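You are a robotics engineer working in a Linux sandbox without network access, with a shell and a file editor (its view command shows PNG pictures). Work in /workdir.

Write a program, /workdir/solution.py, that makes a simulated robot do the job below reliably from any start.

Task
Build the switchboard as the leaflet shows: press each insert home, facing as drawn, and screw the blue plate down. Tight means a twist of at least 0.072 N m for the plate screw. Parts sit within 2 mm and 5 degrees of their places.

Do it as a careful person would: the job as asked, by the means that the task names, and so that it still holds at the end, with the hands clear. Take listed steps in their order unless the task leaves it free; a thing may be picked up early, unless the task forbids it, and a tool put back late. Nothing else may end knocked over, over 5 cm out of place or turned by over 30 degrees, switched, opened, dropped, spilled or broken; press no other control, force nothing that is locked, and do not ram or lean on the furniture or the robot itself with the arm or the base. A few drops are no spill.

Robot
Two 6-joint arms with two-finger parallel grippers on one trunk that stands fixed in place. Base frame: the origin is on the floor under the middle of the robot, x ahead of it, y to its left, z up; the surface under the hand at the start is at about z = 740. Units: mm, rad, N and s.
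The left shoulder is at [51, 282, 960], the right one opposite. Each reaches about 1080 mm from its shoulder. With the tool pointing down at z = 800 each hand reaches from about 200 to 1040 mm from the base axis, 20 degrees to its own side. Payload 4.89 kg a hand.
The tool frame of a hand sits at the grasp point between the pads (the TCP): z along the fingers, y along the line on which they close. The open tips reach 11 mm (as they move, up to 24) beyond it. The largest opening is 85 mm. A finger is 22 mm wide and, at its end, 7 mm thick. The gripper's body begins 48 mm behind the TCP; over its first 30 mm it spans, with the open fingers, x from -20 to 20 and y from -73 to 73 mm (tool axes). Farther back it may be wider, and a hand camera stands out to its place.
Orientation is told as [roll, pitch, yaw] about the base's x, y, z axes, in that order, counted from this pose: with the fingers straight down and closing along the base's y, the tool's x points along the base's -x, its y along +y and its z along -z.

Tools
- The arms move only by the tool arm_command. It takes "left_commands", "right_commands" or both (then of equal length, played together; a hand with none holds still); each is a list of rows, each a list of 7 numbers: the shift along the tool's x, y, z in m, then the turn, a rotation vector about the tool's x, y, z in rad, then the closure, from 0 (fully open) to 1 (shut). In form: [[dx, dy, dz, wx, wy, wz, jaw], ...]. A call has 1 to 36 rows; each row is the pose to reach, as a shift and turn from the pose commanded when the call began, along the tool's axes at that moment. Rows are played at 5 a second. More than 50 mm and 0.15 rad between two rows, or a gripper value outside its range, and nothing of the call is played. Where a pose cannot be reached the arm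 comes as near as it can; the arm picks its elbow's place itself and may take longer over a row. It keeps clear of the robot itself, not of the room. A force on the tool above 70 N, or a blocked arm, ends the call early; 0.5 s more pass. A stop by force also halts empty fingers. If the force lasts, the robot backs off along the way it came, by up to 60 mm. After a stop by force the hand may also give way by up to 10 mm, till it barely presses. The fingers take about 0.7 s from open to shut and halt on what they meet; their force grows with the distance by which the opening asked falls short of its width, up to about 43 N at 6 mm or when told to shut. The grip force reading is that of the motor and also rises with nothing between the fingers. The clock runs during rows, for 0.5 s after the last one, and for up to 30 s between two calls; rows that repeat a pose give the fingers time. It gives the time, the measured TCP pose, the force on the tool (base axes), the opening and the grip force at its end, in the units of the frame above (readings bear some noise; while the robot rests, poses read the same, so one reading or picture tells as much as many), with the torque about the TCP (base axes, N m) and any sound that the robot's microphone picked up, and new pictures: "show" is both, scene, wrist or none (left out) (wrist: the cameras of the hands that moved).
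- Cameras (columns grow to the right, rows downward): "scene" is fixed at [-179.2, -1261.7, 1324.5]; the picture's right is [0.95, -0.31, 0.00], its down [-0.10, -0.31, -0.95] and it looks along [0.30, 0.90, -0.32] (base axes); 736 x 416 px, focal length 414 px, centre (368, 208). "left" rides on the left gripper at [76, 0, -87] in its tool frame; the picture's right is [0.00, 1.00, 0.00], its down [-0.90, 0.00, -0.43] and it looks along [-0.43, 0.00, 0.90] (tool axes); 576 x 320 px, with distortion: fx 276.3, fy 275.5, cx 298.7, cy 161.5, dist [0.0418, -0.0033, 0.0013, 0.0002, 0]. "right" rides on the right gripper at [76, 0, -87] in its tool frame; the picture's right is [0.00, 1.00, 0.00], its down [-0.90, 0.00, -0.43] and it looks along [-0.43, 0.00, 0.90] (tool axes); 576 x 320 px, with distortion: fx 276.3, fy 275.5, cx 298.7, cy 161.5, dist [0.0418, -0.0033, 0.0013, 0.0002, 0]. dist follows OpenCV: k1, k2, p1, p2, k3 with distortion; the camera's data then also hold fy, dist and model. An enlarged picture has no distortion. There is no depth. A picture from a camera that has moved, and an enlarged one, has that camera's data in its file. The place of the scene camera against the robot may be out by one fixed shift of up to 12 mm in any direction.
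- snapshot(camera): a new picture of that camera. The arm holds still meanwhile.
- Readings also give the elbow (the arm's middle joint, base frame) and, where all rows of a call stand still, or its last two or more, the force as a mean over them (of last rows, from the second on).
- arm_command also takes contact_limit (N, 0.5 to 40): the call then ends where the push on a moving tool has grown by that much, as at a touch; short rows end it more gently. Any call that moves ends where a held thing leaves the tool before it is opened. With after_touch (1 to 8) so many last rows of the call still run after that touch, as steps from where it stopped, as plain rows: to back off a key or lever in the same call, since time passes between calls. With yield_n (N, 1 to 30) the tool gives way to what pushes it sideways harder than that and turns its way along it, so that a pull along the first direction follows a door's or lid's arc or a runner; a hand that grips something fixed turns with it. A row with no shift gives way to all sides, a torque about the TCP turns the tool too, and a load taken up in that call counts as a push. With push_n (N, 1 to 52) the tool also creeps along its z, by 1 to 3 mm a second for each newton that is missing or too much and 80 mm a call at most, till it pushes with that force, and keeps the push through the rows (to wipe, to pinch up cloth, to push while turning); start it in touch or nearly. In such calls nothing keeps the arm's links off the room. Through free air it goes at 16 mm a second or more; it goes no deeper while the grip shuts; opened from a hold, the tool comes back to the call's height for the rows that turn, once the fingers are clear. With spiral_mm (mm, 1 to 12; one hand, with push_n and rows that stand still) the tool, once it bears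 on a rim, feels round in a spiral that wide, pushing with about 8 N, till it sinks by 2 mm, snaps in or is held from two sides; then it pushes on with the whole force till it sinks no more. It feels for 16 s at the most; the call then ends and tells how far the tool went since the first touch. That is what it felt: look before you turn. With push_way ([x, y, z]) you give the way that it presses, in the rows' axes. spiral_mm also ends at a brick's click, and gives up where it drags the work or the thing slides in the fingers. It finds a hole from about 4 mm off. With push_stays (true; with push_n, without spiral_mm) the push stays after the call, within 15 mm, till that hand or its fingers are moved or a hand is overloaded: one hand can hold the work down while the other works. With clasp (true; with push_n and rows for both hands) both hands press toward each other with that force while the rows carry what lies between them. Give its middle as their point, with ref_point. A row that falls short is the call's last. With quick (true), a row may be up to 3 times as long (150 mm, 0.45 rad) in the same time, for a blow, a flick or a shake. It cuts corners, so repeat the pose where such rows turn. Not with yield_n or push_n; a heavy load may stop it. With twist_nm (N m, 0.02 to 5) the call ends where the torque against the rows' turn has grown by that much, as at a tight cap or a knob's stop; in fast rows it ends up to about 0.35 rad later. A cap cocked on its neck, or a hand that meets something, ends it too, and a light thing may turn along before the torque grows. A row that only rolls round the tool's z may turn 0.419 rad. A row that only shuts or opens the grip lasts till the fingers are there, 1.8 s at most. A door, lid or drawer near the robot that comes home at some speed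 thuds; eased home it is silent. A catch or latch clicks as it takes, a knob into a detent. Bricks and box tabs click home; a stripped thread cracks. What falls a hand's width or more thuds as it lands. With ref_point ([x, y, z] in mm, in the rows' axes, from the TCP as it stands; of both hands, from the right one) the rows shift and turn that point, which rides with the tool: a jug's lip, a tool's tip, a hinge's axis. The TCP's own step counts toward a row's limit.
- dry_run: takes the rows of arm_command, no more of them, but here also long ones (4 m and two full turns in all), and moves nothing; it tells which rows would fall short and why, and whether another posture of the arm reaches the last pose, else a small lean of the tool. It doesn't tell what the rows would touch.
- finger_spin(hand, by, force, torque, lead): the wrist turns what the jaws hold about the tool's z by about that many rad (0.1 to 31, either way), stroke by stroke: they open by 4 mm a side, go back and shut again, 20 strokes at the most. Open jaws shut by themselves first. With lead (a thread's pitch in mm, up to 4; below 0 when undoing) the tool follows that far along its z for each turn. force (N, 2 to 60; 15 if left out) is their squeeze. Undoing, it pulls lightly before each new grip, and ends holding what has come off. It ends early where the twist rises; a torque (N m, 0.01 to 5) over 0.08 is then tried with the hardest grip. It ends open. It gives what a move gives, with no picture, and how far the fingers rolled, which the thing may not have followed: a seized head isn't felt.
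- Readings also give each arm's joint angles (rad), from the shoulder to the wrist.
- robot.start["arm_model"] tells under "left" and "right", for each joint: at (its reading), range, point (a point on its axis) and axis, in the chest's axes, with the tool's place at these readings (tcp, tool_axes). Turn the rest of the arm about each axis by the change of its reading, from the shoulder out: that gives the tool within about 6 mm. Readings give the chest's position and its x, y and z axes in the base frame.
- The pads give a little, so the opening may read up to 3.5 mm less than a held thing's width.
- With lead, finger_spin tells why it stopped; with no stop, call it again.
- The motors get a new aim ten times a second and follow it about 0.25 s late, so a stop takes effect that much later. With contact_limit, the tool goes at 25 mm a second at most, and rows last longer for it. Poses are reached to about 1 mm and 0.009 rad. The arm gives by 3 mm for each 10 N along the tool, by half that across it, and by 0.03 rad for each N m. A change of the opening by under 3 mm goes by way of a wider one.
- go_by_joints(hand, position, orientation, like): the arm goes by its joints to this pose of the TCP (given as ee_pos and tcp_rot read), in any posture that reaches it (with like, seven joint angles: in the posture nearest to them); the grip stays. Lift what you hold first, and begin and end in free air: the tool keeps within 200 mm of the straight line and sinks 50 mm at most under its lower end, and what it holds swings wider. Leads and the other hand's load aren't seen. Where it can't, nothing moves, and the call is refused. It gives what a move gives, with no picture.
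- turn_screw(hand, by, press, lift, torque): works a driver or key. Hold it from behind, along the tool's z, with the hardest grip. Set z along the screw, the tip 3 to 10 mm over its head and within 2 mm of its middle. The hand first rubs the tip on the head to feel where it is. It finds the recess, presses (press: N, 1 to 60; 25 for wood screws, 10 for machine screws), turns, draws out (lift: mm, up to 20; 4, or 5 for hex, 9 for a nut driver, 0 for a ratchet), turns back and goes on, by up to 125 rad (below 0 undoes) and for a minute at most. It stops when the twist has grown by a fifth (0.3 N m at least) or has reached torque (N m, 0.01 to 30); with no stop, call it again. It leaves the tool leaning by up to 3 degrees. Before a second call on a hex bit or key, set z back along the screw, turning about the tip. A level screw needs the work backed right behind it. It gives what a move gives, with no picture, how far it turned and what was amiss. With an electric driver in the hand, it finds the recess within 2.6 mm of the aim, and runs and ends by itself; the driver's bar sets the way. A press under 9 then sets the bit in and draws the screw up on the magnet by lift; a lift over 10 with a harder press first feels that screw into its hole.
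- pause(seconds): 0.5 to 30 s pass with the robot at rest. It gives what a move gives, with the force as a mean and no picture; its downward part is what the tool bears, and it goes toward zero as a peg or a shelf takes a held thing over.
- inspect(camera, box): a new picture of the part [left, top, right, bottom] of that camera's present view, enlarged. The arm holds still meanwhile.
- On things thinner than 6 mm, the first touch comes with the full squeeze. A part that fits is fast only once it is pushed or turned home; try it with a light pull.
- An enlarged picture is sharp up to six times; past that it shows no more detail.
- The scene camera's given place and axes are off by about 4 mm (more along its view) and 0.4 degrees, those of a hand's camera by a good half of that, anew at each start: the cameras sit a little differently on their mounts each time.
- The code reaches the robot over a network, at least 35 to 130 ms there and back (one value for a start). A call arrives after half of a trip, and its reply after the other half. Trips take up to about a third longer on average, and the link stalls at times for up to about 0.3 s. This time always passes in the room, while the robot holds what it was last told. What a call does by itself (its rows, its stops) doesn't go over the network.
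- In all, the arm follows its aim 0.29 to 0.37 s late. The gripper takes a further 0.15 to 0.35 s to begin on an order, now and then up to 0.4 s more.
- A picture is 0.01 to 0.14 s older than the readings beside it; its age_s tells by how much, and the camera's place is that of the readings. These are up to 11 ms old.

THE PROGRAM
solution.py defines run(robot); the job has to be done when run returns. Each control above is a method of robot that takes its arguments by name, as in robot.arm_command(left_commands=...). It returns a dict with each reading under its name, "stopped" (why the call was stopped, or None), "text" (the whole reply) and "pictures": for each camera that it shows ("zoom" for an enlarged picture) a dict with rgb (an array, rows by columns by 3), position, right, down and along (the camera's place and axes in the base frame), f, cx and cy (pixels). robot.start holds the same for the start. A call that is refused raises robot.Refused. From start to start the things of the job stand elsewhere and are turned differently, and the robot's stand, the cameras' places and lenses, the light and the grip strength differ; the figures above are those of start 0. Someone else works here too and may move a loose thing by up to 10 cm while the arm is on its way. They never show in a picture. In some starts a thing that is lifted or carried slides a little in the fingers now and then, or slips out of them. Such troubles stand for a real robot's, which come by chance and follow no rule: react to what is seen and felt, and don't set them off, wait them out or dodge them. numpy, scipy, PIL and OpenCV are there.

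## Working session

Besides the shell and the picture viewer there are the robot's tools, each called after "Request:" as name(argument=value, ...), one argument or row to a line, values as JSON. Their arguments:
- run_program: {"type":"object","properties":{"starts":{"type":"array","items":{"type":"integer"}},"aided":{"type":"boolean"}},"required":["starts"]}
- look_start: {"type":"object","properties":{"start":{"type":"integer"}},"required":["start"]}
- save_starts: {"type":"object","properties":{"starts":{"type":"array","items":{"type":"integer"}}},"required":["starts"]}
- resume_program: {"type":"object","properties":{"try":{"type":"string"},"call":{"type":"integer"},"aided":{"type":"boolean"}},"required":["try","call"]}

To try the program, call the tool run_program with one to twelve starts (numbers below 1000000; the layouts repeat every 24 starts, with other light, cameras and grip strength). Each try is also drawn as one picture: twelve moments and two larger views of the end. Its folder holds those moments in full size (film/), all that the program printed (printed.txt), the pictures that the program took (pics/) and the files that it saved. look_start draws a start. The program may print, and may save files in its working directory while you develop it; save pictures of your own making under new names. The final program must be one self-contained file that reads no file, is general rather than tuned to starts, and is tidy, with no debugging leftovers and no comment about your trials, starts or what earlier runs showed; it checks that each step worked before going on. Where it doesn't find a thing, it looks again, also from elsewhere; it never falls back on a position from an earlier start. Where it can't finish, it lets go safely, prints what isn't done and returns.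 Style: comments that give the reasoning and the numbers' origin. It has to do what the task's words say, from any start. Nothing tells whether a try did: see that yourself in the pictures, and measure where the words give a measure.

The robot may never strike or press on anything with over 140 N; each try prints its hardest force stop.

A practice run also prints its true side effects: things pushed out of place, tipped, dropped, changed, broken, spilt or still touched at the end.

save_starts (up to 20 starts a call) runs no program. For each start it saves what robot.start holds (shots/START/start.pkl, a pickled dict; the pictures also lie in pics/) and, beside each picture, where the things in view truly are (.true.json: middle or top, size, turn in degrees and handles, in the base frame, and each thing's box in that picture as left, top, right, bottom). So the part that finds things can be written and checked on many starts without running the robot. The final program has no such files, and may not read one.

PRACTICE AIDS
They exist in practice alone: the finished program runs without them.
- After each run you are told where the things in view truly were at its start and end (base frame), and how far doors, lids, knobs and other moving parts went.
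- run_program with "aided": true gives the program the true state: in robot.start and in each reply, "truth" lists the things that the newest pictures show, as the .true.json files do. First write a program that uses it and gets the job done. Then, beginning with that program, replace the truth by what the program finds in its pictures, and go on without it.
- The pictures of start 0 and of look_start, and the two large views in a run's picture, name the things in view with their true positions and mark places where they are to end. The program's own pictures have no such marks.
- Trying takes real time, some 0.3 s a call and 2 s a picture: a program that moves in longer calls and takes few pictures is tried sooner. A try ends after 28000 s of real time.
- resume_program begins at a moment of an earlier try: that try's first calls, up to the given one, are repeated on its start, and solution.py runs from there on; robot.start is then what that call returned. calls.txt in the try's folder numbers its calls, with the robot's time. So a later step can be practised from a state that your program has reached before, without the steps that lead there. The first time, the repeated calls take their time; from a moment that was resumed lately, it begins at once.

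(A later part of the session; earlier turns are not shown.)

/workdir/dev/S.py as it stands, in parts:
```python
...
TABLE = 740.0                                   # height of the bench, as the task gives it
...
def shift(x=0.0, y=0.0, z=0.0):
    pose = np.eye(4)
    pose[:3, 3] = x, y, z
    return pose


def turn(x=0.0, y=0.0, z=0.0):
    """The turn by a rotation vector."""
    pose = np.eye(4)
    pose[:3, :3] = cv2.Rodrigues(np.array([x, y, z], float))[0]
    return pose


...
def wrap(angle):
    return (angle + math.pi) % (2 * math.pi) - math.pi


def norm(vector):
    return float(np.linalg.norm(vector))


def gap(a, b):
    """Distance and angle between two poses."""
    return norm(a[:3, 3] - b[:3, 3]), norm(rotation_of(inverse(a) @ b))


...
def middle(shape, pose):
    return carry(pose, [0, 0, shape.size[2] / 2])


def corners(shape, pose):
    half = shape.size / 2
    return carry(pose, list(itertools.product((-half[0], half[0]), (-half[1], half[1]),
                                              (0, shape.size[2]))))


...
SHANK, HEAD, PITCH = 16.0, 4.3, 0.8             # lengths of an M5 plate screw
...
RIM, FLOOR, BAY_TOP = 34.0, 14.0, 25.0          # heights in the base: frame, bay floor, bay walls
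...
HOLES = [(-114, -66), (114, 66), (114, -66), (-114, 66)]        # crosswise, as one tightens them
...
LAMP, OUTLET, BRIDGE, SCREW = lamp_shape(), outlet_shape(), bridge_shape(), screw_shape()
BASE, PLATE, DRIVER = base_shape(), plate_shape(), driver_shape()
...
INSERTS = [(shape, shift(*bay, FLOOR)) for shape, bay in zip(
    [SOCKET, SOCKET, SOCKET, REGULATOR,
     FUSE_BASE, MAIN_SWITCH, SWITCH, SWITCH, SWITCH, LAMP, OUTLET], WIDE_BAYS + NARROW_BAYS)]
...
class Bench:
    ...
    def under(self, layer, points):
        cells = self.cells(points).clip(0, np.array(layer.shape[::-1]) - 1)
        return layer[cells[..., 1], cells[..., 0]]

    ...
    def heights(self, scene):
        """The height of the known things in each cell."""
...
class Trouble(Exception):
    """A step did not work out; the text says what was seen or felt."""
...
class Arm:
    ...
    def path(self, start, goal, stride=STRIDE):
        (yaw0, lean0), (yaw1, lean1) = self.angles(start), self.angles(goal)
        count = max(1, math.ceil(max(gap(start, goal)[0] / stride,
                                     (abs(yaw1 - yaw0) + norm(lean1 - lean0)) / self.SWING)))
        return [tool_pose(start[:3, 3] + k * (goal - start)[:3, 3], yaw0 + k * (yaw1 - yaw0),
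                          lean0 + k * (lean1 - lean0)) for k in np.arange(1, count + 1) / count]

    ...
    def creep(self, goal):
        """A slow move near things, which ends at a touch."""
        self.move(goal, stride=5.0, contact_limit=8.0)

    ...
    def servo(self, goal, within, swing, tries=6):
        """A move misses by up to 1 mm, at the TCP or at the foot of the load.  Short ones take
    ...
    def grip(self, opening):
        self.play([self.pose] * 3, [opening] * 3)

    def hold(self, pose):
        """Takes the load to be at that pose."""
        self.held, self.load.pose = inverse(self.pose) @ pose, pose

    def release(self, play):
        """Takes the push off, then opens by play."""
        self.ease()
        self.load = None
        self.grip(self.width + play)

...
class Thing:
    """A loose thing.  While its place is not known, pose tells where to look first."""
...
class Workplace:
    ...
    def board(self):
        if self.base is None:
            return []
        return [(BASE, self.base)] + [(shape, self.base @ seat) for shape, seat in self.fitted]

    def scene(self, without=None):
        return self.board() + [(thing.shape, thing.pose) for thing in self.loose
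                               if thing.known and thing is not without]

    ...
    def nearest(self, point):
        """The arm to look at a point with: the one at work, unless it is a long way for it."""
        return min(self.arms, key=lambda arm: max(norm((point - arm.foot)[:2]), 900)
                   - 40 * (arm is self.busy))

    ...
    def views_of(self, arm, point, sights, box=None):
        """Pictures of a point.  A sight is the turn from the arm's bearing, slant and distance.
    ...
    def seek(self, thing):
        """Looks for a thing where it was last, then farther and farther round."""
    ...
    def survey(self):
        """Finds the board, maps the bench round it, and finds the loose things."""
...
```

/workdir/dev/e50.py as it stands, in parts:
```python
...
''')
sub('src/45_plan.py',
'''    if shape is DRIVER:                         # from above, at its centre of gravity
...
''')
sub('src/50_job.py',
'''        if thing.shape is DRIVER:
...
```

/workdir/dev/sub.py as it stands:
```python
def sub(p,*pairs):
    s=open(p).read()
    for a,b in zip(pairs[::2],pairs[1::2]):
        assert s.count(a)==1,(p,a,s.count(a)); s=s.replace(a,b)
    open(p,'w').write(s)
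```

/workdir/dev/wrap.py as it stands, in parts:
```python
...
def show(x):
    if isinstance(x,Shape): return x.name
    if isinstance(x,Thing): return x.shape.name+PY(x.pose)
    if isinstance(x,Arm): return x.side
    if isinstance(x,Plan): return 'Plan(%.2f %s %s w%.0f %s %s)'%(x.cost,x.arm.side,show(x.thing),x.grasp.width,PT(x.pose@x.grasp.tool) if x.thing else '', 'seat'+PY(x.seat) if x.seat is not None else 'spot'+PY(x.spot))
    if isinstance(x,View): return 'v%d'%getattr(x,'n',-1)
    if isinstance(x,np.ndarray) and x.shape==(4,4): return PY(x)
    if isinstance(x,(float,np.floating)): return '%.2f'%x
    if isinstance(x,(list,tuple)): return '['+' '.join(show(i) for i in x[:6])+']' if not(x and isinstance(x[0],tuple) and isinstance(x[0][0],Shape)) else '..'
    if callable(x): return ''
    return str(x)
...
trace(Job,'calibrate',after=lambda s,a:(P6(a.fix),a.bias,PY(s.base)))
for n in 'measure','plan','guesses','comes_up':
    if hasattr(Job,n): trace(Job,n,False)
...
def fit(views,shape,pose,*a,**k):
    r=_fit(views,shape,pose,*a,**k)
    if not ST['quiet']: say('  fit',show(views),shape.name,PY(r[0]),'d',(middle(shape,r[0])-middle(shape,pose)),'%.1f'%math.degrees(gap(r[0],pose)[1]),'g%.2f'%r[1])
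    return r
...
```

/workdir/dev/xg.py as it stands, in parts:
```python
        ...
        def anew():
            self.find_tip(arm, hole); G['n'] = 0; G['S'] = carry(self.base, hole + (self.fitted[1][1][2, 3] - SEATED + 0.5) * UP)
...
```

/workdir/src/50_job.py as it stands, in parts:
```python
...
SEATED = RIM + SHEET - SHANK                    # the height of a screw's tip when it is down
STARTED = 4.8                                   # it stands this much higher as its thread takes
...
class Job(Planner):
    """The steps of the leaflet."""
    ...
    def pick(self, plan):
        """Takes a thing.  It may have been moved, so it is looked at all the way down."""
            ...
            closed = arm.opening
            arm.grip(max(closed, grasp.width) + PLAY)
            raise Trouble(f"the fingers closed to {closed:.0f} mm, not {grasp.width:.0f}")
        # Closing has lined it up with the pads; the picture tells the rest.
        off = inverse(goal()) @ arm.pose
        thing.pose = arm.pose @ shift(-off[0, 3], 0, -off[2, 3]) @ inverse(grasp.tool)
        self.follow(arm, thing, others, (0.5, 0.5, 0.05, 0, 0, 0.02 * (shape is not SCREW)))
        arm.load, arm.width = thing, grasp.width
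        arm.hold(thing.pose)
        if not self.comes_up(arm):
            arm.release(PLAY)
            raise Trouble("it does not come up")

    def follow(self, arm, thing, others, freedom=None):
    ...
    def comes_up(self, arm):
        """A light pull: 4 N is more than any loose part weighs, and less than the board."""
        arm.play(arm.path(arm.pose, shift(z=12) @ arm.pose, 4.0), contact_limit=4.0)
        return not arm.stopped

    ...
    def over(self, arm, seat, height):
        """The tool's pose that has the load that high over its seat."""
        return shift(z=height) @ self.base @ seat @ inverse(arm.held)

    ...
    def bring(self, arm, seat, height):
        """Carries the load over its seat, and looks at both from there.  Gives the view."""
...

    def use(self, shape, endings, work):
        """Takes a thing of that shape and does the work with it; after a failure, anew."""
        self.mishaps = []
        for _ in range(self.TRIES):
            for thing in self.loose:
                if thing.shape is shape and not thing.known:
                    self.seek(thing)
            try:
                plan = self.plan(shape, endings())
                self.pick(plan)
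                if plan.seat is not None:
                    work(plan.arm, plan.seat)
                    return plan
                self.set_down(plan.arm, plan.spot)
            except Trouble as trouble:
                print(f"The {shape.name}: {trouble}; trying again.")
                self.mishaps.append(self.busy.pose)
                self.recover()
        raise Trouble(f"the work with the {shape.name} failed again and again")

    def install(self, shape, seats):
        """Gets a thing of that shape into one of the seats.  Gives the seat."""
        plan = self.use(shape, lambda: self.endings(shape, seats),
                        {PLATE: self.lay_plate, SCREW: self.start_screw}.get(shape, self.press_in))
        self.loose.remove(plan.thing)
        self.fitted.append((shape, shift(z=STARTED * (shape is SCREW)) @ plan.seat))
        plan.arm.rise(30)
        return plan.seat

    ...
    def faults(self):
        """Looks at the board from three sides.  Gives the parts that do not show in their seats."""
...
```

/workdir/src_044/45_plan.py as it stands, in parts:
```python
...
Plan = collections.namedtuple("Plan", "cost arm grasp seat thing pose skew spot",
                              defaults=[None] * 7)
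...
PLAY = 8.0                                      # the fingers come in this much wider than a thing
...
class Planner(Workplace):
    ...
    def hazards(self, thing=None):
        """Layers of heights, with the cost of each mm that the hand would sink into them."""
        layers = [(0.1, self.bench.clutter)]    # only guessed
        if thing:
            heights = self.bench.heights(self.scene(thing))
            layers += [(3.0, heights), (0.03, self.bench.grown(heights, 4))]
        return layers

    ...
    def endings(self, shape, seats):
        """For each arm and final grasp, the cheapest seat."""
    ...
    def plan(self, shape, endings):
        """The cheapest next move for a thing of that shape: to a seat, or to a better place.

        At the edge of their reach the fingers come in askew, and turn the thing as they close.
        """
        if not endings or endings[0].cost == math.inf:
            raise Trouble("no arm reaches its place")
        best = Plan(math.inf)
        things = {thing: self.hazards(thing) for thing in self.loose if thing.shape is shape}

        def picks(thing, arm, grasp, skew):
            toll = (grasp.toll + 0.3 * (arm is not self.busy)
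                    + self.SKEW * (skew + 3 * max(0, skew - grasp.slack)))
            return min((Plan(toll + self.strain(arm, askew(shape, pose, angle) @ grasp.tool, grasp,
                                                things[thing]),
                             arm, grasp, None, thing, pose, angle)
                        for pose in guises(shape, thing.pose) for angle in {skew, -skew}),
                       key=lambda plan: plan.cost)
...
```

View /workdir/v/p1.png

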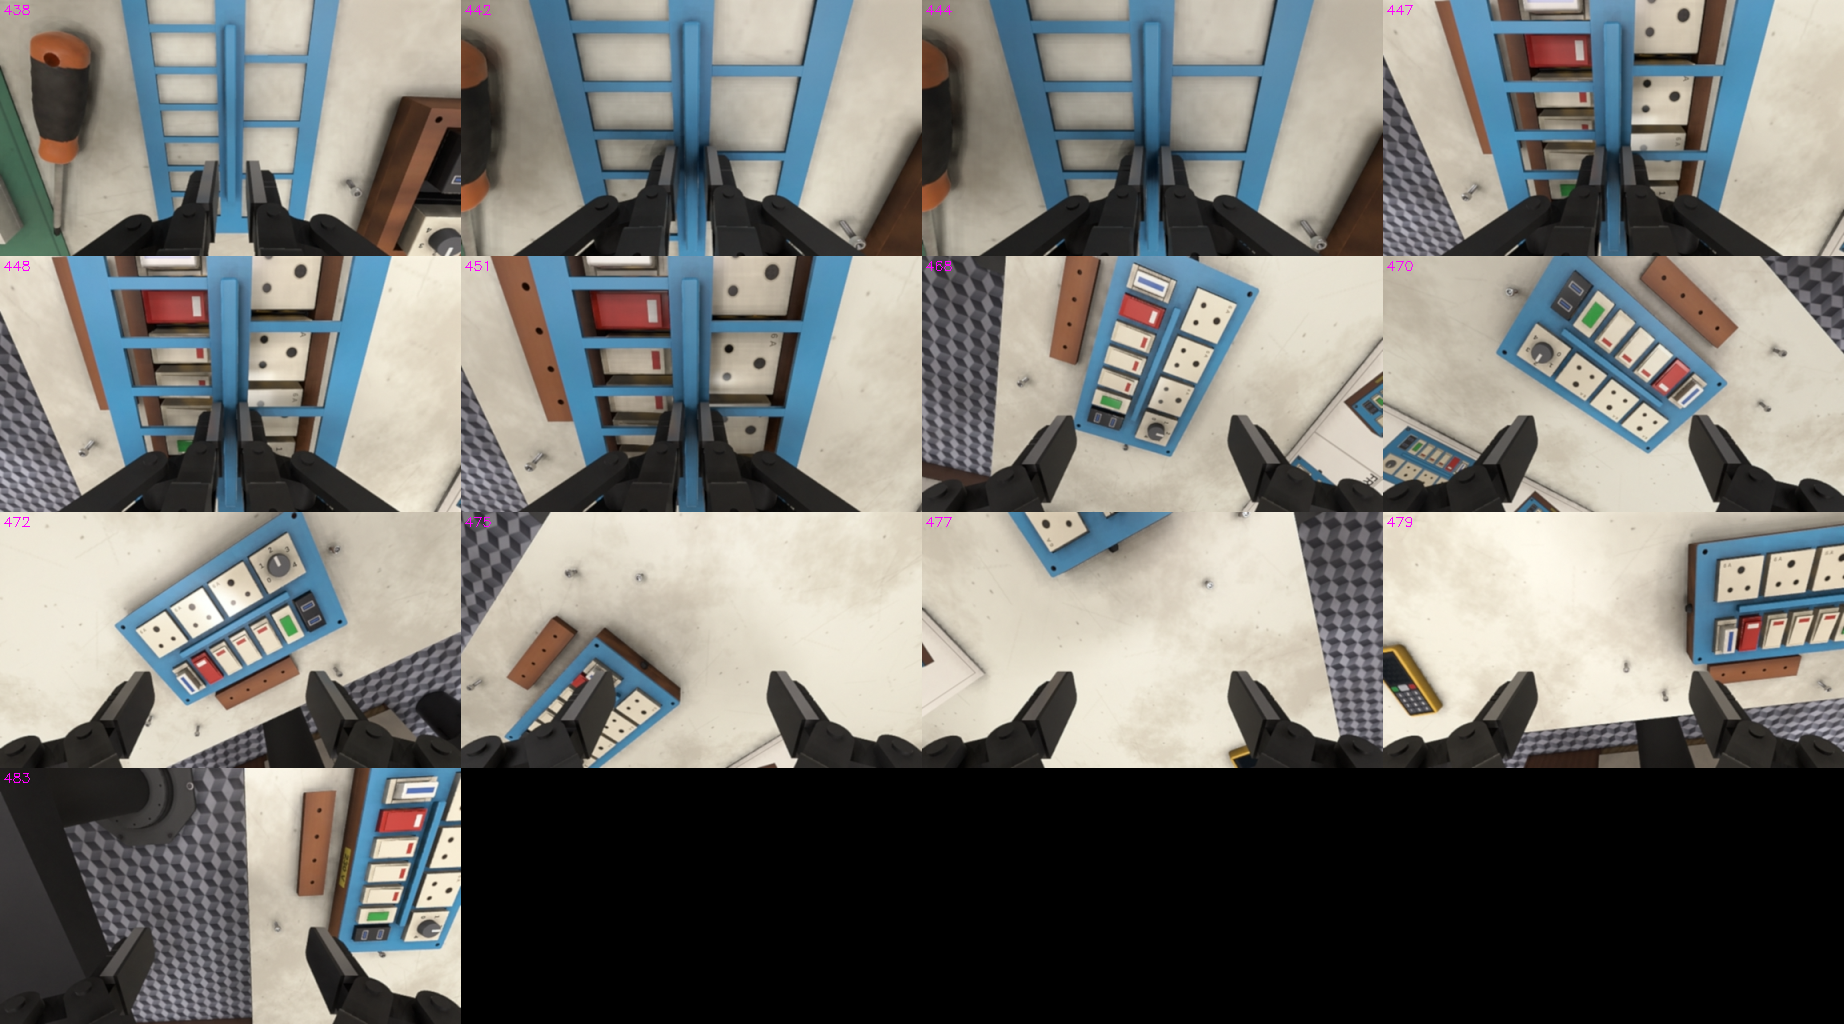

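```bash
cd /workdir; head -3 runs/044_start479449/printed.txt | cut -c1-120; cat dev/fast.py; cat dev/sh.py | head -60; cat dev/sub.py
```

```text
The cream switch: it is not between the fingers; trying again.
The plate: it slipped out of the fingers; trying again.
The plate: the right arm stopped short (stopped in row 10 (right hand): the force on the tool changed by as much as was 

# ---- dev: short survey (right arm; plate and screws only)
def fast_survey(self, n=4):
    arm = self.arms[0]; self.find_board(arm); self.calibrate(arm); views = []
    for x, y in (-110, -20), (170, -20), (170, -270), (-110, -270), (-110, 230), (150, 230):
        views += self.overview(arm, *self.base[:2, 3] + (x, y), 400)
    low, high = self.base[:2, 3] - (300, 480), self.base[:2, 3] + (300, 400)
    pose, _ = scan([Evidence(v, self.scene()) for v in views], PLATE, shift(z=TABLE), low, self.base[:2, 3] + (200, -100), 1)[0]
    self.loose.append(Thing(PLATE, recognise(views, PLATE, pose, self.scene(), 4)[0])); self.learn(views)
    G = []
    for pose, l in scan([Evidence(v, self.scene()) for v in views], DRIVER, shift(z=TABLE) @ resting(DRIVER)[0], low - (0, 140), self.base[:2, 3] + (200, -250), 3):
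        pose, g = recognise(views, DRIVER, pose, self.scene(), 4); G.append((g + l, Thing(DRIVER, pose)))
    t = max(G, key=lambda g: g[0])[1]; self.measure(t); self.loose.append(t); self.learn(views)
    allowed = self.bench.open & (self.bench.grown(self.bench.heights(self.scene()), 10) <= TABLE)
    G = []
    for pose, l in scan([Evidence(v, self.scene(), True) for v in views], SCREW, shift(z=TABLE), low, high, 10, lambda s: self.bench.under(allowed, s)):
        pose, g = recognise(views, SCREW, pose, self.scene(), 4); G.append((g + l, Thing(SCREW, pose)))
    for _, t in sorted(G, key=lambda g: -g[0]):
        if n and norm((t.pose[:3, 3] - arm.foot)[:2]) < 900 and self.measure(t) > 0.55: self.loose.append(t); n -= 1
    self.learn(views)
    self.arms[1].span = 1.0; self.park = lambda arm: Job.park(self, arm) if arm is self.arms[0] else None

# ---- dev: drop screws over the bench, then put them in
import copy
def _build(self):
    self.park(self.arms[1]); fast_survey(self, 4)
    arm = self.arms[0]; robot = arm.robot
    screws = sorted((t for t in self.loose if t.shape is SCREW), key=lambda t: norm((t.pose - self.base)[:2, 3]))
    other = copy.copy(SCREW)
    for t in screws: t.shape = other
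    holes = sorted(HOLES, key=lambda h: norm((carry(self.base, [*h, 0]) - arm.foot)[:2]))[:3]
    free = [shift(x, y, SEATED) for x, y in holes]
    rng = np.random.default_rng(int(abs(robot.start['left_ee_pos'][0]) * 10))
    looks = [0]; _guesses = self.guesses
    def guesses(*a):
        looks[0] += 1
        if looks[0] > 5: raise KeyError
        return _guesses(*a)
    self.guesses = guesses
    def drop(arm, seat):
        spots, room = self.bench.free_spots(self.scene(arm.load), 45)
        spots = [s for s in spots if norm((s - arm.foot)[:2]) < 860 and norm((s - self.base[:3, 3])[:2]) < 260]
        p = spots[rng.integers(len(spots))] + UP * rng.uniform(50, 90)
        goal = shift(*p - arm.load.pose[:3, 3]) @ arm.pose
        self.travel(arm, goal); print('DROP at', arm.load.pose[:3, 3])
        arm.load = None; arm.grip(20); arm.rise(40)
    for t in screws[:3]:
        t.shape = SCREW; looks[0] = 0
        try:
            self.use(SCREW, lambda: self.endings(SCREW, free), drop)
            used = self.install(SCREW, free); free = [s for s in free if gap(s, used)[0] > 1]
            print('DONE')
        except (KeyError, Trouble) as e:
            print('FAILED', e); self.recover(); t.shape = other; ST['depth'] = 0
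Job.build=_build
def sub(p,*pairs):
    s=open(p).read()
    for a,b in zip(pairs[::2],pairs[1::2]):
        assert s.count(a)==1,(p,a,s.count(a)); s=s.replace(a,b)
    open(p,'w').write(s)
```

```bash
cd /workdir; grep -h -A22 "> lay_plate" runs/041_start28975/out.txt | cut -c1-200; grep -h -A16 "> press_in" runs/041_start28975/out.txt | head -18 | cut -c1-200; grep -h -A14 "> start_screw" runs/041_start28975/out.txt | head -16 | cut -c1-200; cat runs/04[014]_*/printed.txt runs/038_*/printed.txt | grep -E "^(The|While)" | cut -c1-60 | sort | uniq -c | sort -rn
```

```text
  809   > lay_plate right (0.0 0.0 34.0 y-0.0 t0.0)
  813       fit [v130] plate (816.3 -150.0 818.5 y88.3 t0.3) d [-0.6  1.1  0.4] 0.2 g0.70
  813       fit [v130] plate (816.3 -150.0 818.4 y88.3 t0.3) d [-0.6  1.1  4.4] 0.2 g0.69
  813    < check_hold right -> None [-0.8  0.7 29.3 -0.1  0.1 -0.1]
  813       fit [v131] board (816.9 -151.9 739.7 y88.3 t0.0) d [-0.1  0.2 -0.1] 0.1 g0.94
  813    < track_board [v131] -> True (816.9 -151.9 739.7 y88.3 t0.0)
  816       fit [v131 v132] board (817.0 -152.0 739.8 y88.2 t0.0) d [ 0.1 -0.1  0.1] 0.0 g0.94
  816    < track_board [v131 v132] 2 -> True (817.0 -152.0 739.8 y88.2 t0.0)
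  817    < servo (817.6 -152.8 827.1 y88.1 t179.9) 0.40 0.00 8 -> None [ 0.2 -0.2 -0.2]
  819    < servo (817.6 -152.8 816.1 y88.1 t179.9) 0.40 0.00 8 -> None [-0.1 -0.1  0. ]
  821    < push 6 10 -> None tq-0.02 [817.6 -152.6 803.4 y88 l0.01] F[ 0.3 -1.8  4.3] w7.8  
  824    < push 6 10 -> None tq0.00 [817.6 -152.6 803.4 y88 l0.01] F[ 0.  -0.8  4.4] w7.8  
  827    < grip 10.50 -> None tq-0.03 [817.5 -152.6 803.6 y88 l0.01] F[-1.6  0.2  0.3] w9.4  
  827  < use -> Plan(0.15 right plate(817.2 -151.9 774.2 y88.1 t0.4) w7 [780.9 -374.5 769.1 y-2 l0.00] seat(0.0 0.0 34.0 y-0.0 t0.0)) 
  828 < install -> (0.0 0.0 34.0 y-0.0 t0.0) 
  828 > install screw [(-114.0 -66.0 21.0 y-0.0 t0.0) (114.0 66.0 21.0 y-0.0 t0.0) (114.0 -66.0 21.0 y-0.0 t0.0) (-114.0 66.0 21.0 y-0.0 t0.0)]
  828  > use screw  
  828   < plan screw [Plan(0.04 right None w9  seat(114.0 -66.0 21.0 y-50.3 t0.0)) Plan(0.04 right None w9  seat(114.0 -66.0 21.0 y129.7 t0.0)) Plan(0.03 left None w9  seat(114.0 66.0 21.0 y-129.7 t0.
  828   > pick Plan(0.04 right screw(922.7 -116.2 740.0 y-0.0 t0.0) w9 [922.7 -116.2 777.6 y15 l0.00] seat(114.0 -66.0 21.0 y-50.3 t0.0))
  832      rec [v133] screw (922.9 -116.1 740.0 y15.0 t0.0) d [ 0.2  0.2 -0. ] 0.0 g0.75
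  838    < servo (922.9 -116.1 777.6 y15.0 t180.0) 0.60 0.02 -> None [ 0.2 -0.1 -0.7]
  838      fit [v134] screw (923.1 -116.3 740.0 y15.0 t0.0) d [ 0.2 -0.2 -0. ] 0.0 g0.59
  838    < servo (923.1 -116.3 777.6 y15.0 t180.0) 1.00 0.04 -> None [ 0.   0.1 -0.7]
  216   > press_in right (-78.0 34.0 14.0 y-0.0 t0.0)
  220       fit [v36] socket (782.4 -230.4 804.0 y88.0 t0.4) d [-0.   0.1  0.8] 0.0 g0.95
  220       fit [v36] socket (782.4 -230.4 804.0 y88.0 t0.4) d [-0.   0.1  4.8] 0.0 g0.95
  220       fit [v36] socket (782.2 -230.8 803.9 y88.0 t1.3) d [-0.1  0.   0.8] 1.3 g0.95
  220       fit [v36] socket (782.2 -230.7 803.9 y88.0 t1.3) d [-0.2  0.   4.7] 1.3 g0.95
  220    < check_hold right -> None [-0.2  0.2 44.7  0.  -0.   0. ]
  220       fit [v37] board (819.2 -153.5 740.0 y88.2 t0.0) d [ 0.1 -0.4 -0. ] 0.0 g0.95
  220    < track_board [v37] -> True (819.2 -153.5 740.0 y88.2 t0.0)
  223       fit [v37 v38] board (819.2 -153.3 740.0 y88.2 t0.0) d [ 0.   0.2 -0. ] 0.0 g0.96
  223    < track_board [v37 v38] 2 -> True (819.2 -153.3 740.0 y88.2 t0.0)
  226    < servo (782.9 -230.4 812.6 y88.2 t180.0) 0.50 0.01 -> None [ 0.6 -0.1 -0.1]
  229    < push 12 12 -> None tq-0.01 [783.4 -230.8 798.3 y89 l0.00] F[ 1.5 -1.3 11. ] w44.7 ['heard: snap'] 
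  232    < grip 50.60 -> None tq0.00 [783.3 -230.8 798.3 y88 l0.00] F[ 0.5 -0.3  0.9] w51.1  
  232  < use -> Plan(0.20 right socket(783.0 -230.5 753.7 y88.4 t0.2) w45 [685.4 81.9 784.2 y59 l0.00] seat(-78.0 34.0 14.0 y-0.0 t0.0)) 
  234 < install -> (-78.0 34.0 14.0 y-0.0 t0.0) 
  234 > install socket [(-26.0 34.0 14.0 y-0.0 t0.0)]
  234  > use socket  
--
  841   > start_screw right (114.0 -66.0 21.0 y-50.3 t0.0)
  843       fit [v136] screw (886.2 -40.4 807.1 y37.8 t0.3) d [ 0.1 -0.1  0.9] 0.0 g0.74
  843       fit [v136] screw (886.1 -40.4 801.5 y37.8 t0.3) d [ 0.  -0.  -0.7] 0.0 g0.30
  843       fit [v136] screw (886.3 -40.4 807.1 y37.8 t0.9) d [ 0.1 -0.1  0.9] 0.6 g0.74
  843       fit [v136] screw (888.3 -39.5 805.3 y37.8 t13.0) d [ 0.4 -0.5  2.8] 12.7 g0.25
  843    < check_hold right -> None [ 0.2  0.6 37.  -0.  -0.   0. ]
  843       fit [v137] board (817.6 -152.2 739.7 y88.3 t0.0) d [-0.2 -0.2 -0.2] 0.0 g0.95
  843    < track_board [v137] -> True (817.6 -152.2 739.7 y88.3 t0.0)
  857    < servo (887.5 -40.6 815.7 y38.0 t180.0) 0.30 0.05 10 -> None [ 0.2 -0.6 -0.3]
  860    < push 3 10 -> None tq-0.02 [887.5 -41.0 802.5 y38 l0.00] F[-0.9  0.  -1.4] w8.8  
  863    < push 3 10 -> None tq-0.01 [887.5 -41.0 802.4 y38 l0.00] F[-0.8 -0.6  3. ] w8.8  
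  866    < grip 13.00 -> None tq-0.01 [887.7 -41.0 801.5 y38 l0.01] F[-0.2  0.5  0.6] w12.9  
  866  < use -> Plan(0.04 right screw(887.1 -40.7 765.4 y37.8 t0.2) w9 [922.7 -116.2 777.6 y15 l0.00] seat(114.0 -66.0 21.0 y-50.3 t0.0)) 
  867 < install -> (114.0 -66.0 21.0 y-50.3 t0.0) 
  867 > install screw [(-114.0 -66.0 21.0 y-0.0 t0.0) (114.0 66.0 21.0 y-0.0 t0.0) (-114.0 66.0 21.0 y-0.0 t0.0)]
--
     12 The screwdriver: it has shifted too far in the fingers; tryi
     11 The screwdriver: it slipped out of the fingers; trying again
     10 While getting clear: it slipped out of the fingers
     10 The plate: the right arm stopped short (stopped in row 10 (r
      8 The socket: it is not between the fingers; trying again.
      7 The plate: it slipped out of the fingers; trying again.
      6 The screwdriver: it is working out of the fingers; trying ag
      5 The regulator: no arm can get at it; trying again.
      5 The plate: it lies otherwise than it seemed from afar; tryin
      4 The socket: it slipped out of the fingers; trying again.
      3 While getting clear: the right arm stopped short (stopped in
      3 The screw: the fingers closed to 9 mm, not 5; trying again.
      2 The socket: it is not where it was seen; trying again.
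      2 The screwdriver: the right arm stopped short (stopped in row
      2 The screw: the fingers closed to 0 mm, not 9; trying again.
      2 The regulator: the fingers closed to 0 mm, not 45; trying ag
      2 The fuse base: it is not where it was seen; trying again.
      2 The cream switch: it is not between the fingers; trying agai
      1 While getting clear: the right arm stopped short ()
      1 The socket: the right arm stopped short (stopped in row 9 (r
      1 The socket: the right arm stopped short (stopped in row 10 (
      1 The socket: the left arm stopped short (stopped in row 10 (l
      1 The screw: the left arm stopped short (stopped in row 10 (le
      1 The screw: it slipped out of the fingers; trying again.
      1 The screw: it has swung in the fingers; trying again.
      1 The regulator: it slipped out of the fingers; trying again.
      1 The plate: the left arm stopped short (stopped in row 10 (le
      1 The plate: it is not between the fingers; trying again.
      1 The pilot lamp: it slipped out of the fingers; trying again.
      1 The pilot lamp: it is not where it was seen; trying again.
      1 The main switch: it slipped out of the fingers; trying again
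      1 The cream switch: it slipped out of the fingers; trying agai
      1 The cream switch: it does not snap in; trying again.
      1 The charging outlet: it slipped out of the fingers; trying a
```

```bash
cd /workdir && python3 - <<'E'
import sys; sys.path.insert(0,'dev')
from sub import sub
sub('src/50_job.py','''        arm.hold(thing.pose)
        if not self.comes_up(arm):
            arm.release(PLAY)
            raise Trouble("it does not come up")
''','''        arm.hold(thing.pose)
''','''    def use(self, shape, endings, work):
        """Takes a thing of that shape and does the work with it; after a failure, anew."""
        self.mishaps = []
        for _ in range(self.TRIES):
            for thing in self.loose:
                if thing.shape is shape and not thing.known:
                    self.seek(thing)
            try:
                plan = self.plan(shape, endings())
                self.pick(plan)
                if plan.seat is not None:
''','''    def lies_in(self, thing, seat):
        """A part that got away close to its seat may have fallen in.  Tells if it shows there."""
        shape = thing.shape
        pose = self.base @ shift(z=STARTED * (shape is SCREW)) @ seat
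        if norm((thing.pose - pose)[:2, 3]) < 40:
            point, distance = middle(shape, pose), max(190, 1.1 * shape.size.max())
            views = self.views_of(self.nearest(point), point,
                                  [(angle, 0.45, distance) for angle in (-1.5, 0, 1.5)],
                                  corners(shape, pose))
            seen, grade = fit(views, shape, pose, (1, 1, 3, 0.03, 0.03, 0.02), (4, 2.5, 1.2, 0.6),
                              self.scene())
            # What has not gone in rests on inserts, bay walls or the plate: 10 mm higher or more.
            if grade > self.LIKELY and abs(corners(shape, seen) - corners(shape, pose)).max() < 4:
                thing.pose, thing.known = seen, True
        return thing.known

    def use(self, shape, endings, work, seats=()):
        """Takes a thing of that shape and does the work with it; after a failure, anew."""
        self.mishaps = []
        for _ in range(self.TRIES):
            for thing in self.loose:
                if thing.shape is shape and not thing.known:
                    seat = next((seat for seat in seats if self.lies_in(thing, seat)), None)
                    if seat is None:
                        self.seek(thing)
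                    elif shape in (PLATE, SCREW):       # an insert still has to be pressed home
                        return Plan(0.0, self.busy, seat=seat, thing=thing)
            try:
                plan = self.plan(shape, endings())
                self.pick(plan)
                if not self.comes_up(plan.arm):
                    plan.arm.release(6)
                    if plan.seat is None or gap(plan.thing.pose, self.base @ plan.seat)[0] > 4:
                        raise Trouble("it does not come up")
                    return plan                 # its catch has taken already
                if plan.seat is not None:
''','''        plan = self.use(shape, lambda: self.endings(shape, seats),
                        {PLATE: self.lay_plate, SCREW: self.start_screw}.get(shape, self.press_in))
''','''        work = {PLATE: self.lay_plate, SCREW: self.start_screw}.get(shape, self.press_in)
        plan = self.use(shape, lambda: self.endings(shape, seats), work, seats)
''')
sub('src/45_plan.py','''        best = Plan(math.inf)
        things = {thing: self.hazards(thing) for thing in self.loose if thing.shape is shape}
''','''        best, board = Plan(math.inf), self.bench.heights(self.board())
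        things = [thing for thing in self.loose if thing.shape is shape]
        # One that has fallen on the board is in the way of the others.
        fallen = [thing for thing in things
                  if self.bench.under(board, middle(shape, thing.pose)) > TABLE]
        things = {thing: self.hazards(thing) for thing in fallen or things}
''')
sub('dev/wrap.py',"for n in 'measure','plan','guesses','comes_up':","for n in 'measure','plan','guesses','comes_up','lies_in':",
"    if isinstance(x,Plan): return","    if isinstance(x,Plan) and x.grasp is None: return 'Plan(fell in)'\n    if isinstance(x,Plan): return")
E
cat > dev/lh.py <<'E'


# ---- dev: let parts go just over their seats
def _build(self):
    self.survey()
    robot = self.arms[0].robot
    rng = np.random.default_rng(int(abs(robot.start['left_ee_pos'][0]) * 10))
    drops = []
    def wrapped(name):
        f = getattr(self, name)
        def g(arm, seat):
            if not drops: return f(arm, seat)
            h, dx, dy, yaw = drops.pop()
            self.bring(arm, seat, 50)
            s = shift(dx, dy) @ seat @ turn(z=yaw)
            arm.creep(self.over(arm, s, max(h, 25))); arm.servo(self.over(arm, s, h), 0.5, 0.008)
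            print('DROP', arm.load.shape.name, h, dx, dy, yaw)
            arm.load = None; arm.grip(arm.width + 4)
            raise Trouble('let go')
        setattr(self, name, g)
    for n in 'press_in', 'lay_plate', 'start_screw': wrapped(n)
    which = set(rng.choice(12, 3, replace=False))
    for k, (shape, seat) in enumerate(INSERTS):
        if k in which: drops.append((int(rng.choice([14, 18, 30])), 0, 0, 0))
        self.install(shape, [seat])
    print('FAULTS', self.faults())
    self.TRIES = 6
    k = int(robot.start['left_ee_pos'][1] * 10) % 3
    r = lambda a: round(rng.uniform(-a, a), 3)
    drops[:] = [(14, 0, 0, 0), (26, r(1.5), r(1.5), r(0.015)), (40, r(3), r(3), r(0.02))]
    self.install(PLATE, [shift(z=RIM)])
    free = [shift(x, y, SEATED) for x, y in HOLES]
    for h in SHANK - 1, SHANK + 2:
        drops[:] = [(h, 0, 0, 0)]
        used = self.install(SCREW, free)
        free = [seat for seat in free if gap(seat, used)[0] > 1]
    t = Thing(SCREW, self.base @ free[0], False); print('EMPTY', self.lies_in(t, free[0]))
    print('FAULTS', self.faults())
Job.build = _build
E
dev/mk.sh dev/lh.py dev/wrap.py; awk 'length>100' src/*.py
```

```text
(no output)
```

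Request:
run_program(
  starts=[479449,207502,378158,69755,841940,301852],
)

```text
start 479449: the program ran to its end; ended at 2290 s after 977 calls; force stops 0; side effects: none; picture: runs/045_start479449/film.png
truly, at the start (base frame, mm): wooden switchboard base middle [592.0, -133.0, 757.0], turned -91.0 degrees; blue face plate middle [543.0, -389.0, 746.0], turned 1.0 degrees; three pin socket middle [682.0, 158.0, 755.0], turned -177.0 degrees; three pin socket middle [609.0, 305.0, 755.0], turned -45.0 degrees; three pin socket middle [722.0, -217.0, 755.0], turned 103.0 degrees; iron regulator middle [799.0, 10.0, 759.0], turned -22.0 degrees; fuse base middle [664.0, 26.0, 755.0], turned -78.0 degrees; red main switch middle [550.0, 158.0, 757.0], turned 6.0 degrees; cream switch middle [909.0, 206.0, 757.0], turned -12.0 degrees; cream switch middle [841.0, 208.0, 757.0], turned 100.0 degrees; cream switch middle [575.0, 221.0, 757.0], turned -94.0 degrees; green pilot lamp middle [695.0, 230.0, 756.0], turned 152.0 degrees; black charging outlet middle [605.0, 93.0, 755.0], turned -114.0 degrees; white fuse bridge middle [855.0, 160.0, 752.0], turned 150.0 degrees; plate screw middle [598.0, -277.0, 750.0], turned -112.0 degrees; plate screw middle [512.0, 82.0, 750.0], turned -143.0 degrees
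truly, at the end (base frame, mm): wooden switchboard base middle [594.0, -131.0, 757.0], turned -91.0 degrees; blue face plate middle [543.0, -389.0, 746.0], turned 1.0 degrees; three pin socket middle [628.0, -106.0, 769.0], turned -91.0 degrees; three pin socket middle [628.0, -54.0, 769.0], turned -90.0 degrees; three pin socket middle [627.0, -158.0, 769.0], turned -91.0 degrees; iron regulator middle [627.0, -210.0, 774.0], turned -91.0 degrees; fuse base middle [561.0, -44.0, 769.0], turned -91.0 degrees; red main switch middle [560.0, -73.0, 771.0], turned -90.0 degrees; cream switch middle [560.0, -131.0, 771.0], turned -90.0 degrees; cream switch middle [559.0, -160.0, 771.0], turned -91.0 degrees; cream switch middle [560.0, -102.0, 771.0], turned -91.0 degrees; green pilot lamp middle [559.0, -189.0, 770.0], turned 89.0 degrees; black charging outlet middle [562.0, -224.0, 777.0], turned 91.0 degrees; white fuse bridge middle [855.0, 160.0, 752.0], turned 150.0 degrees; rusty cell middle [591.0, -719.0, 779.0], turned -90.0 degrees; green cell middle [591.0, -671.0, 779.0], turned -90.0 degrees
solution.py:1426: RuntimeWarning: invalid value encountered in divide
  likeness = 0.7 * gain / abs(gain).max()
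1621s real, 224s cpu, 601 calls, 378 views
DROP
regulator
The regulator: let go; trying again.
DROP
main switch
The main switch: let go; trying again.
The charging outlet: it slipped out of the fingers; trying again.

start 207502: the program ran to its end; ended at 3516 s after 1513 calls; force stops 1, the hardest at 70 N; side effects: none; picture: runs/045_start207502/film.png
truly, at the start (base frame, mm): wooden switchboard base middle [840.0, -107.0, 757.0], turned -85.0 degrees; blue face plate middle [737.0, -338.0, 746.0], turned -3.0 degrees; three pin socket middle [944.0, 260.0, 755.0], turned -120.0 degrees; three pin socket middle [618.0, 281.0, 755.0], turned 96.0 degrees; three pin socket middle [715.0, 93.0, 755.0], turned 88.0 degrees; iron regulator middle [924.0, 80.0, 759.0], turned -141.0 degrees; fuse base middle [1017.0, 209.0, 755.0], turned 67.0 degrees; red main switch middle [650.0, 84.0, 757.0], turned 32.0 degrees; cream switch middle [711.0, 18.0, 757.0], turned 97.0 degrees; cream switch middle [853.0, 74.0, 757.0], turned -16.0 degrees; cream switch middle [609.0, 209.0, 757.0], turned 134.0 degrees; green pilot lamp middle [717.0, -65.0, 756.0], turned 177.0 degrees; black charging outlet middle [638.0, -181.0, 755.0], turned 136.0 degrees; white fuse bridge middle [775.0, 249.0, 752.0], turned 53.0 degrees; plate screw middle [745.0, 209.0, 750.0], turned -36.0 degrees; plate screw middle [615.0, 37.0, 750.0], turned -52.0 degrees
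truly, at the end (base frame, mm): wooden switchboard base middle [840.0, -104.0, 757.0], turned -85.0 degrees; blue face plate middle [840.0, -105.0, 780.0], turned -85.0 degrees; three pin socket middle [867.0, -24.0, 769.0], turned -85.0 degrees; three pin socket middle [876.0, -127.0, 769.0], turned -85.0 degrees; three pin socket middle [872.0, -76.0, 769.0], turned -85.0 degrees; iron regulator middle [880.0, -179.0, 774.0], turned -85.0 degrees; fuse base middle [799.0, -20.0, 769.0], turned 95.0 degrees; red main switch middle [801.0, -49.0, 771.0], turned -85.0 degrees; cream switch middle [808.0, -136.0, 771.0], turned -85.0 degrees; cream switch middle [804.0, -78.0, 771.0], turned -85.0 degrees; cream switch middle [806.0, -107.0, 771.0], turned -85.0 degrees; green pilot lamp middle [811.0, -165.0, 770.0], turned -85.0 degrees; black charging outlet middle [813.0, -194.0, 769.0], turned -86.0 degrees; white fuse bridge middle [799.0, -20.0, 784.0], turned -85.0 degrees; plate screw middle [745.0, 209.0, 750.0], turned -36.0 degrees; plate screw middle [786.0, -219.0, 782.0], turned -98.0 degrees
2382s real, 237s cpu, 958 calls, 557 views
The socket: it slipped out of the fingers; trying again.
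DROP
socket
The socket: let go; trying again.
DROP
regulator
The regulator: let go; trying again.

start 378158: the program ran to its end; ended at 1938 s after 996 calls; force stops 0; side effects: none; picture: runs/045_start378158/film.png
truly, at the start (base frame, mm): wooden switchboard base middle [874.0, -199.0, 757.0], turned -60.0 degrees; blue face plate middle [833.0, -449.0, 746.0], turned 5.0 degrees; three pin socket middle [655.0, 228.0, 755.0], turned 62.0 degrees; three pin socket middle [946.0, 283.0, 755.0], turned -84.0 degrees; three pin socket middle [662.0, 18.0, 755.0], turned 93.0 degrees; iron regulator middle [990.0, 56.0, 759.0], turned 56.0 degrees; fuse base middle [803.0, 230.0, 755.0], turned -13.0 degrees; red main switch middle [738.0, 69.0, 757.0], turned -40.0 degrees; cream switch middle [871.0, 140.0, 757.0], turned -91.0 degrees; cream switch middle [842.0, 34.0, 757.0], turned 148.0 degrees; cream switch middle [762.0, -8.0, 757.0], turned -135.0 degrees; green pilot lamp middle [970.0, -4.0, 756.0], turned -97.0 degrees; black charging outlet middle [674.0, -302.0, 755.0], turned -180.0 degrees; white fuse bridge middle [687.0, 94.0, 752.0], turned -168.0 degrees; plate screw middle [630.0, -108.0, 750.0], turned -136.0 degrees; plate screw middle [720.0, -179.0, 750.0], turned -64.0 degrees
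truly, at the end (base frame, mm): wooden switchboard base middle [873.0, -200.0, 757.0], turned -60.0 degrees; blue face plate middle [873.0, -200.0, 780.0], turned -60.0 degrees; three pin socket middle [864.0, -115.0, 769.0], turned -60.0 degrees; three pin socket middle [915.0, -205.0, 769.0], turned -60.0 degrees; three pin socket middle [890.0, -160.0, 769.0], turned -60.0 degrees; iron regulator middle [941.0, -251.0, 774.0], turned -60.0 degrees; fuse base middle [800.0, -141.0, 769.0], turned -61.0 degrees; red main switch middle [815.0, -166.0, 771.0], turned -60.0 degrees; cream switch middle [858.0, -242.0, 771.0], turned -60.0 degrees; cream switch middle [844.0, -217.0, 771.0], turned -60.0 degrees; cream switch middle [829.0, -192.0, 771.0], turned -60.0 degrees; green pilot lamp middle [872.0, -267.0, 770.0], turned -60.0 degrees; black charging outlet middle [887.0, -292.0, 769.0], turned 119.0 degrees; white fuse bridge middle [800.0, -141.0, 784.0], turned 119.0 degrees; plate screw middle [874.0, -68.0, 776.0], turned 121.0 degrees; plate screw middle [759.0, -134.0, 776.0], turned 166.0 degrees
1378s real, 141s cpu, 678 calls, 320 views
DROP
regulator
The regulator: let go; trying again.
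DROP
fuse base
The fuse base: let go; trying again.
The cream switch: it slipped out of the fingers; trying again.

start 69755: the program ran to its end; ended at 3099 s after 1417 calls; force stops 0; side effects: none; picture: runs/045_start69755/film.png
truly, at the start (base frame, mm): wooden switchboard base middle [822.0, -34.0, 757.0], turned -92.0 degrees; blue face plate middle [801.0, -250.0, 746.0], turned 1.0 degrees; three pin socket middle [962.0, 16.0, 755.0], turned 90.0 degrees; three pin socket middle [742.0, 210.0, 755.0], turned 108.0 degrees; three pin socket middle [668.0, 136.0, 755.0], turned 148.0 degrees; iron regulator middle [908.0, 198.0, 759.0], turned 148.0 degrees; fuse base middle [959.0, 431.0, 755.0], turned -138.0 degrees; red main switch middle [794.0, 396.0, 757.0], turned 103.0 degrees; cream switch middle [658.0, -134.0, 757.0], turned -132.0 degrees; cream switch middle [919.0, 298.0, 757.0], turned 147.0 degrees; cream switch middle [717.0, 387.0, 757.0], turned -2.0 degrees; green pilot lamp middle [843.0, 292.0, 756.0], turned -150.0 degrees; black charging outlet middle [971.0, 78.0, 755.0], turned 1.0 degrees; white fuse bridge middle [882.0, 409.0, 752.0], turned 20.0 degrees; plate screw middle [668.0, 230.0, 750.0], turned 141.0 degrees; plate screw middle [797.0, 314.0, 750.0], turned 29.0 degrees
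truly, at the end (base frame, mm): wooden switchboard base middle [821.0, -30.0, 757.0], turned -92.0 degrees; blue face plate middle [821.0, -30.0, 780.0], turned -92.0 degrees; three pin socket middle [854.0, -57.0, 769.0], turned -92.0 degrees; three pin socket middle [856.0, -5.0, 769.0], turned -92.0 degrees; three pin socket middle [858.0, 47.0, 769.0], turned -92.0 degrees; iron regulator middle [853.0, -109.0, 774.0], turned -92.0 degrees; fuse base middle [790.0, 58.0, 769.0], turned 88.0 degrees; red main switch middle [789.0, 29.0, 771.0], turned -92.0 degrees; cream switch middle [786.0, -58.0, 771.0], turned -92.0 degrees; cream switch middle [788.0, 0.0, 771.0], turned -92.0 degrees; cream switch middle [787.0, -29.0, 771.0], turned -92.0 degrees; green pilot lamp middle [785.0, -87.0, 770.0], turned 88.0 degrees; black charging outlet middle [784.0, -116.0, 769.0], turned -92.0 degrees; white fuse bridge middle [790.0, 58.0, 784.0], turned -92.0 degrees; plate screw middle [885.0, -144.0, 782.0], turned 56.0 degrees; plate screw middle [797.0, 314.0, 750.0], turned 29.0 degrees
2239s real, 207s cpu, 895 calls, 524 views
DROP
fuse base
The fuse base: let go; trying again.
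The cream switch: it slipped out of the fingers; trying again.
DROP
cream switch
The cream switch: let go; trying again.

start 841940: the program ran to its end; ended at 2247 s after 983 calls; force stops 0; side effects: none; picture: runs/045_start841940/film.png
truly, at the start (base frame, mm): wooden switchboard base middle [905.0, -203.0, 757.0], turned -162.0 degrees; blue face plate middle [907.0, -429.0, 746.0], turned -4.0 degrees; three pin socket middle [1055.0, 96.0, 755.0], turned -19.0 degrees; three pin socket middle [966.0, 91.0, 755.0], turned -180.0 degrees; three pin socket middle [934.0, 162.0, 755.0], turned -94.0 degrees; iron regulator middle [973.0, 14.0, 759.0], turned 16.0 degrees; fuse base middle [791.0, 199.0, 755.0], turned -109.0 degrees; red main switch middle [794.0, 46.0, 757.0], turned -30.0 degrees; cream switch middle [876.0, -37.0, 757.0], turned -95.0 degrees; cream switch middle [787.0, -44.0, 757.0], turned -171.0 degrees; cream switch middle [808.0, 272.0, 757.0], turned 152.0 degrees; green pilot lamp middle [859.0, 191.0, 756.0], turned 66.0 degrees; black charging outlet middle [726.0, 263.0, 755.0], turned -154.0 degrees; white fuse bridge middle [1055.0, -50.0, 752.0], turned 71.0 degrees; plate screw middle [911.0, 84.0, 750.0], turned -25.0 degrees; plate screw middle [739.0, 22.0, 750.0], turned -168.0 degrees
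truly, at the end (base frame, mm): wooden switchboard base middle [904.0, -203.0, 757.0], turned -162.0 degrees; blue face plate middle [907.0, -429.0, 746.0], turned -4.0 degrees; three pin socket middle [890.0, -244.0, 769.0], turned -162.0 degrees; three pin socket middle [939.0, -227.0, 769.0], turned -162.0 degrees; three pin socket middle [988.0, -211.0, 769.0], turned -162.0 degrees; iron regulator middle [840.0, -260.0, 774.0], turned -162.0 degrees; fuse base middle [976.0, -144.0, 769.0], turned -162.0 degrees; red main switch middle [948.0, -153.0, 771.0], turned -162.0 degrees; cream switch middle [893.0, -171.0, 771.0], turned -162.0 degrees; cream switch middle [920.0, -162.0, 771.0], turned -162.0 degrees; cream switch middle [865.0, -180.0, 771.0], turned -162.0 degrees; green pilot lamp middle [838.0, -189.0, 770.0], turned 18.0 degrees; black charging outlet middle [810.0, -197.0, 773.0], turned -162.0 degrees; white fuse bridge middle [1055.0, -50.0, 752.0], turned 71.0 degrees; plate screw middle [911.0, 84.0, 750.0], turned -25.0 degrees; plate screw middle [739.0, 22.0, 750.0], turned -168.0 degrees
solution.py:1426: RuntimeWarning: invalid value encountered in divide
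  likeness = 0.7 * gain / abs(gain).max()
1608s real, 226s cpu, 642 calls, 343 views
DROP
fuse base
The fuse base: let go; trying again.
DROP
main switch
The main switch: let go; trying again.
DROP

start 301852: the program ran to its end; ended at 1374 s after 731 calls; force stops 0; side effects: none; picture: runs/045_start301852/film.png
truly, at the start (base frame, mm): wooden switchboard base middle [582.0, -95.0, 757.0], turned -93.0 degrees; blue face plate middle [589.0, -313.0, 746.0], turned 0.0 degrees; three pin socket middle [716.0, 106.0, 755.0], turned 170.0 degrees; three pin socket middle [487.0, 231.0, 755.0], turned -123.0 degrees; three pin socket middle [780.0, 293.0, 755.0], turned -162.0 degrees; iron regulator middle [445.0, 325.0, 759.0], turned 127.0 degrees; fuse base middle [711.0, -56.0, 755.0], turned 127.0 degrees; red main switch middle [394.0, 244.0, 757.0], turned -29.0 degrees; cream switch middle [390.0, -254.0, 757.0], turned 4.0 degrees; cream switch middle [389.0, 66.0, 757.0], turned 122.0 degrees; cream switch middle [650.0, 83.0, 757.0], turned -131.0 degrees; green pilot lamp middle [543.0, 309.0, 756.0], turned 149.0 degrees; black charging outlet middle [588.0, 197.0, 755.0], turned 12.0 degrees; white fuse bridge middle [494.0, 141.0, 752.0], turned -122.0 degrees; plate screw middle [467.0, -145.0, 750.0], turned -164.0 degrees; plate screw middle [578.0, 137.0, 750.0], turned -165.0 degrees
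truly, at the end (base frame, mm): wooden switchboard base middle [579.0, -94.0, 757.0], turned -93.0 degrees; blue face plate middle [579.0, -94.0, 780.0], turned -93.0 degrees; three pin socket middle [616.0, -18.0, 769.0], turned -93.0 degrees; three pin socket middle [614.0, -70.0, 769.0], turned -93.0 degrees; three pin socket middle [611.0, -122.0, 769.0], turned -93.0 degrees; iron regulator middle [609.0, -173.0, 774.0], turned -93.0 degrees; fuse base middle [549.0, -5.0, 769.0], turned 88.0 degrees; red main switch middle [547.0, -34.0, 771.0], turned -93.0 degrees; cream switch middle [546.0, -63.0, 771.0], turned -93.0 degrees; cream switch middle [543.0, -121.0, 771.0], turned -93.0 degrees; cream switch middle [545.0, -92.0, 771.0], turned -93.0 degrees; green pilot lamp middle [542.0, -150.0, 770.0], turned 87.0 degrees; black charging outlet middle [540.0, -179.0, 769.0], turned -93.0 degrees; white fuse bridge middle [549.0, -5.0, 784.0], turned 88.0 degrees; plate screw middle [518.0, 23.0, 776.0], turned 167.0 degrees; plate screw middle [639.0, -211.0, 776.0], turned 153.0 degrees
1046s real, 116s cpu, 495 calls, 238 views
The socket: it is not between the fingers; trying again.
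DROP
cream switch
The cream switch: let go; trying again.
DROP
cream switch
The cream switch: let go; trying again.
```

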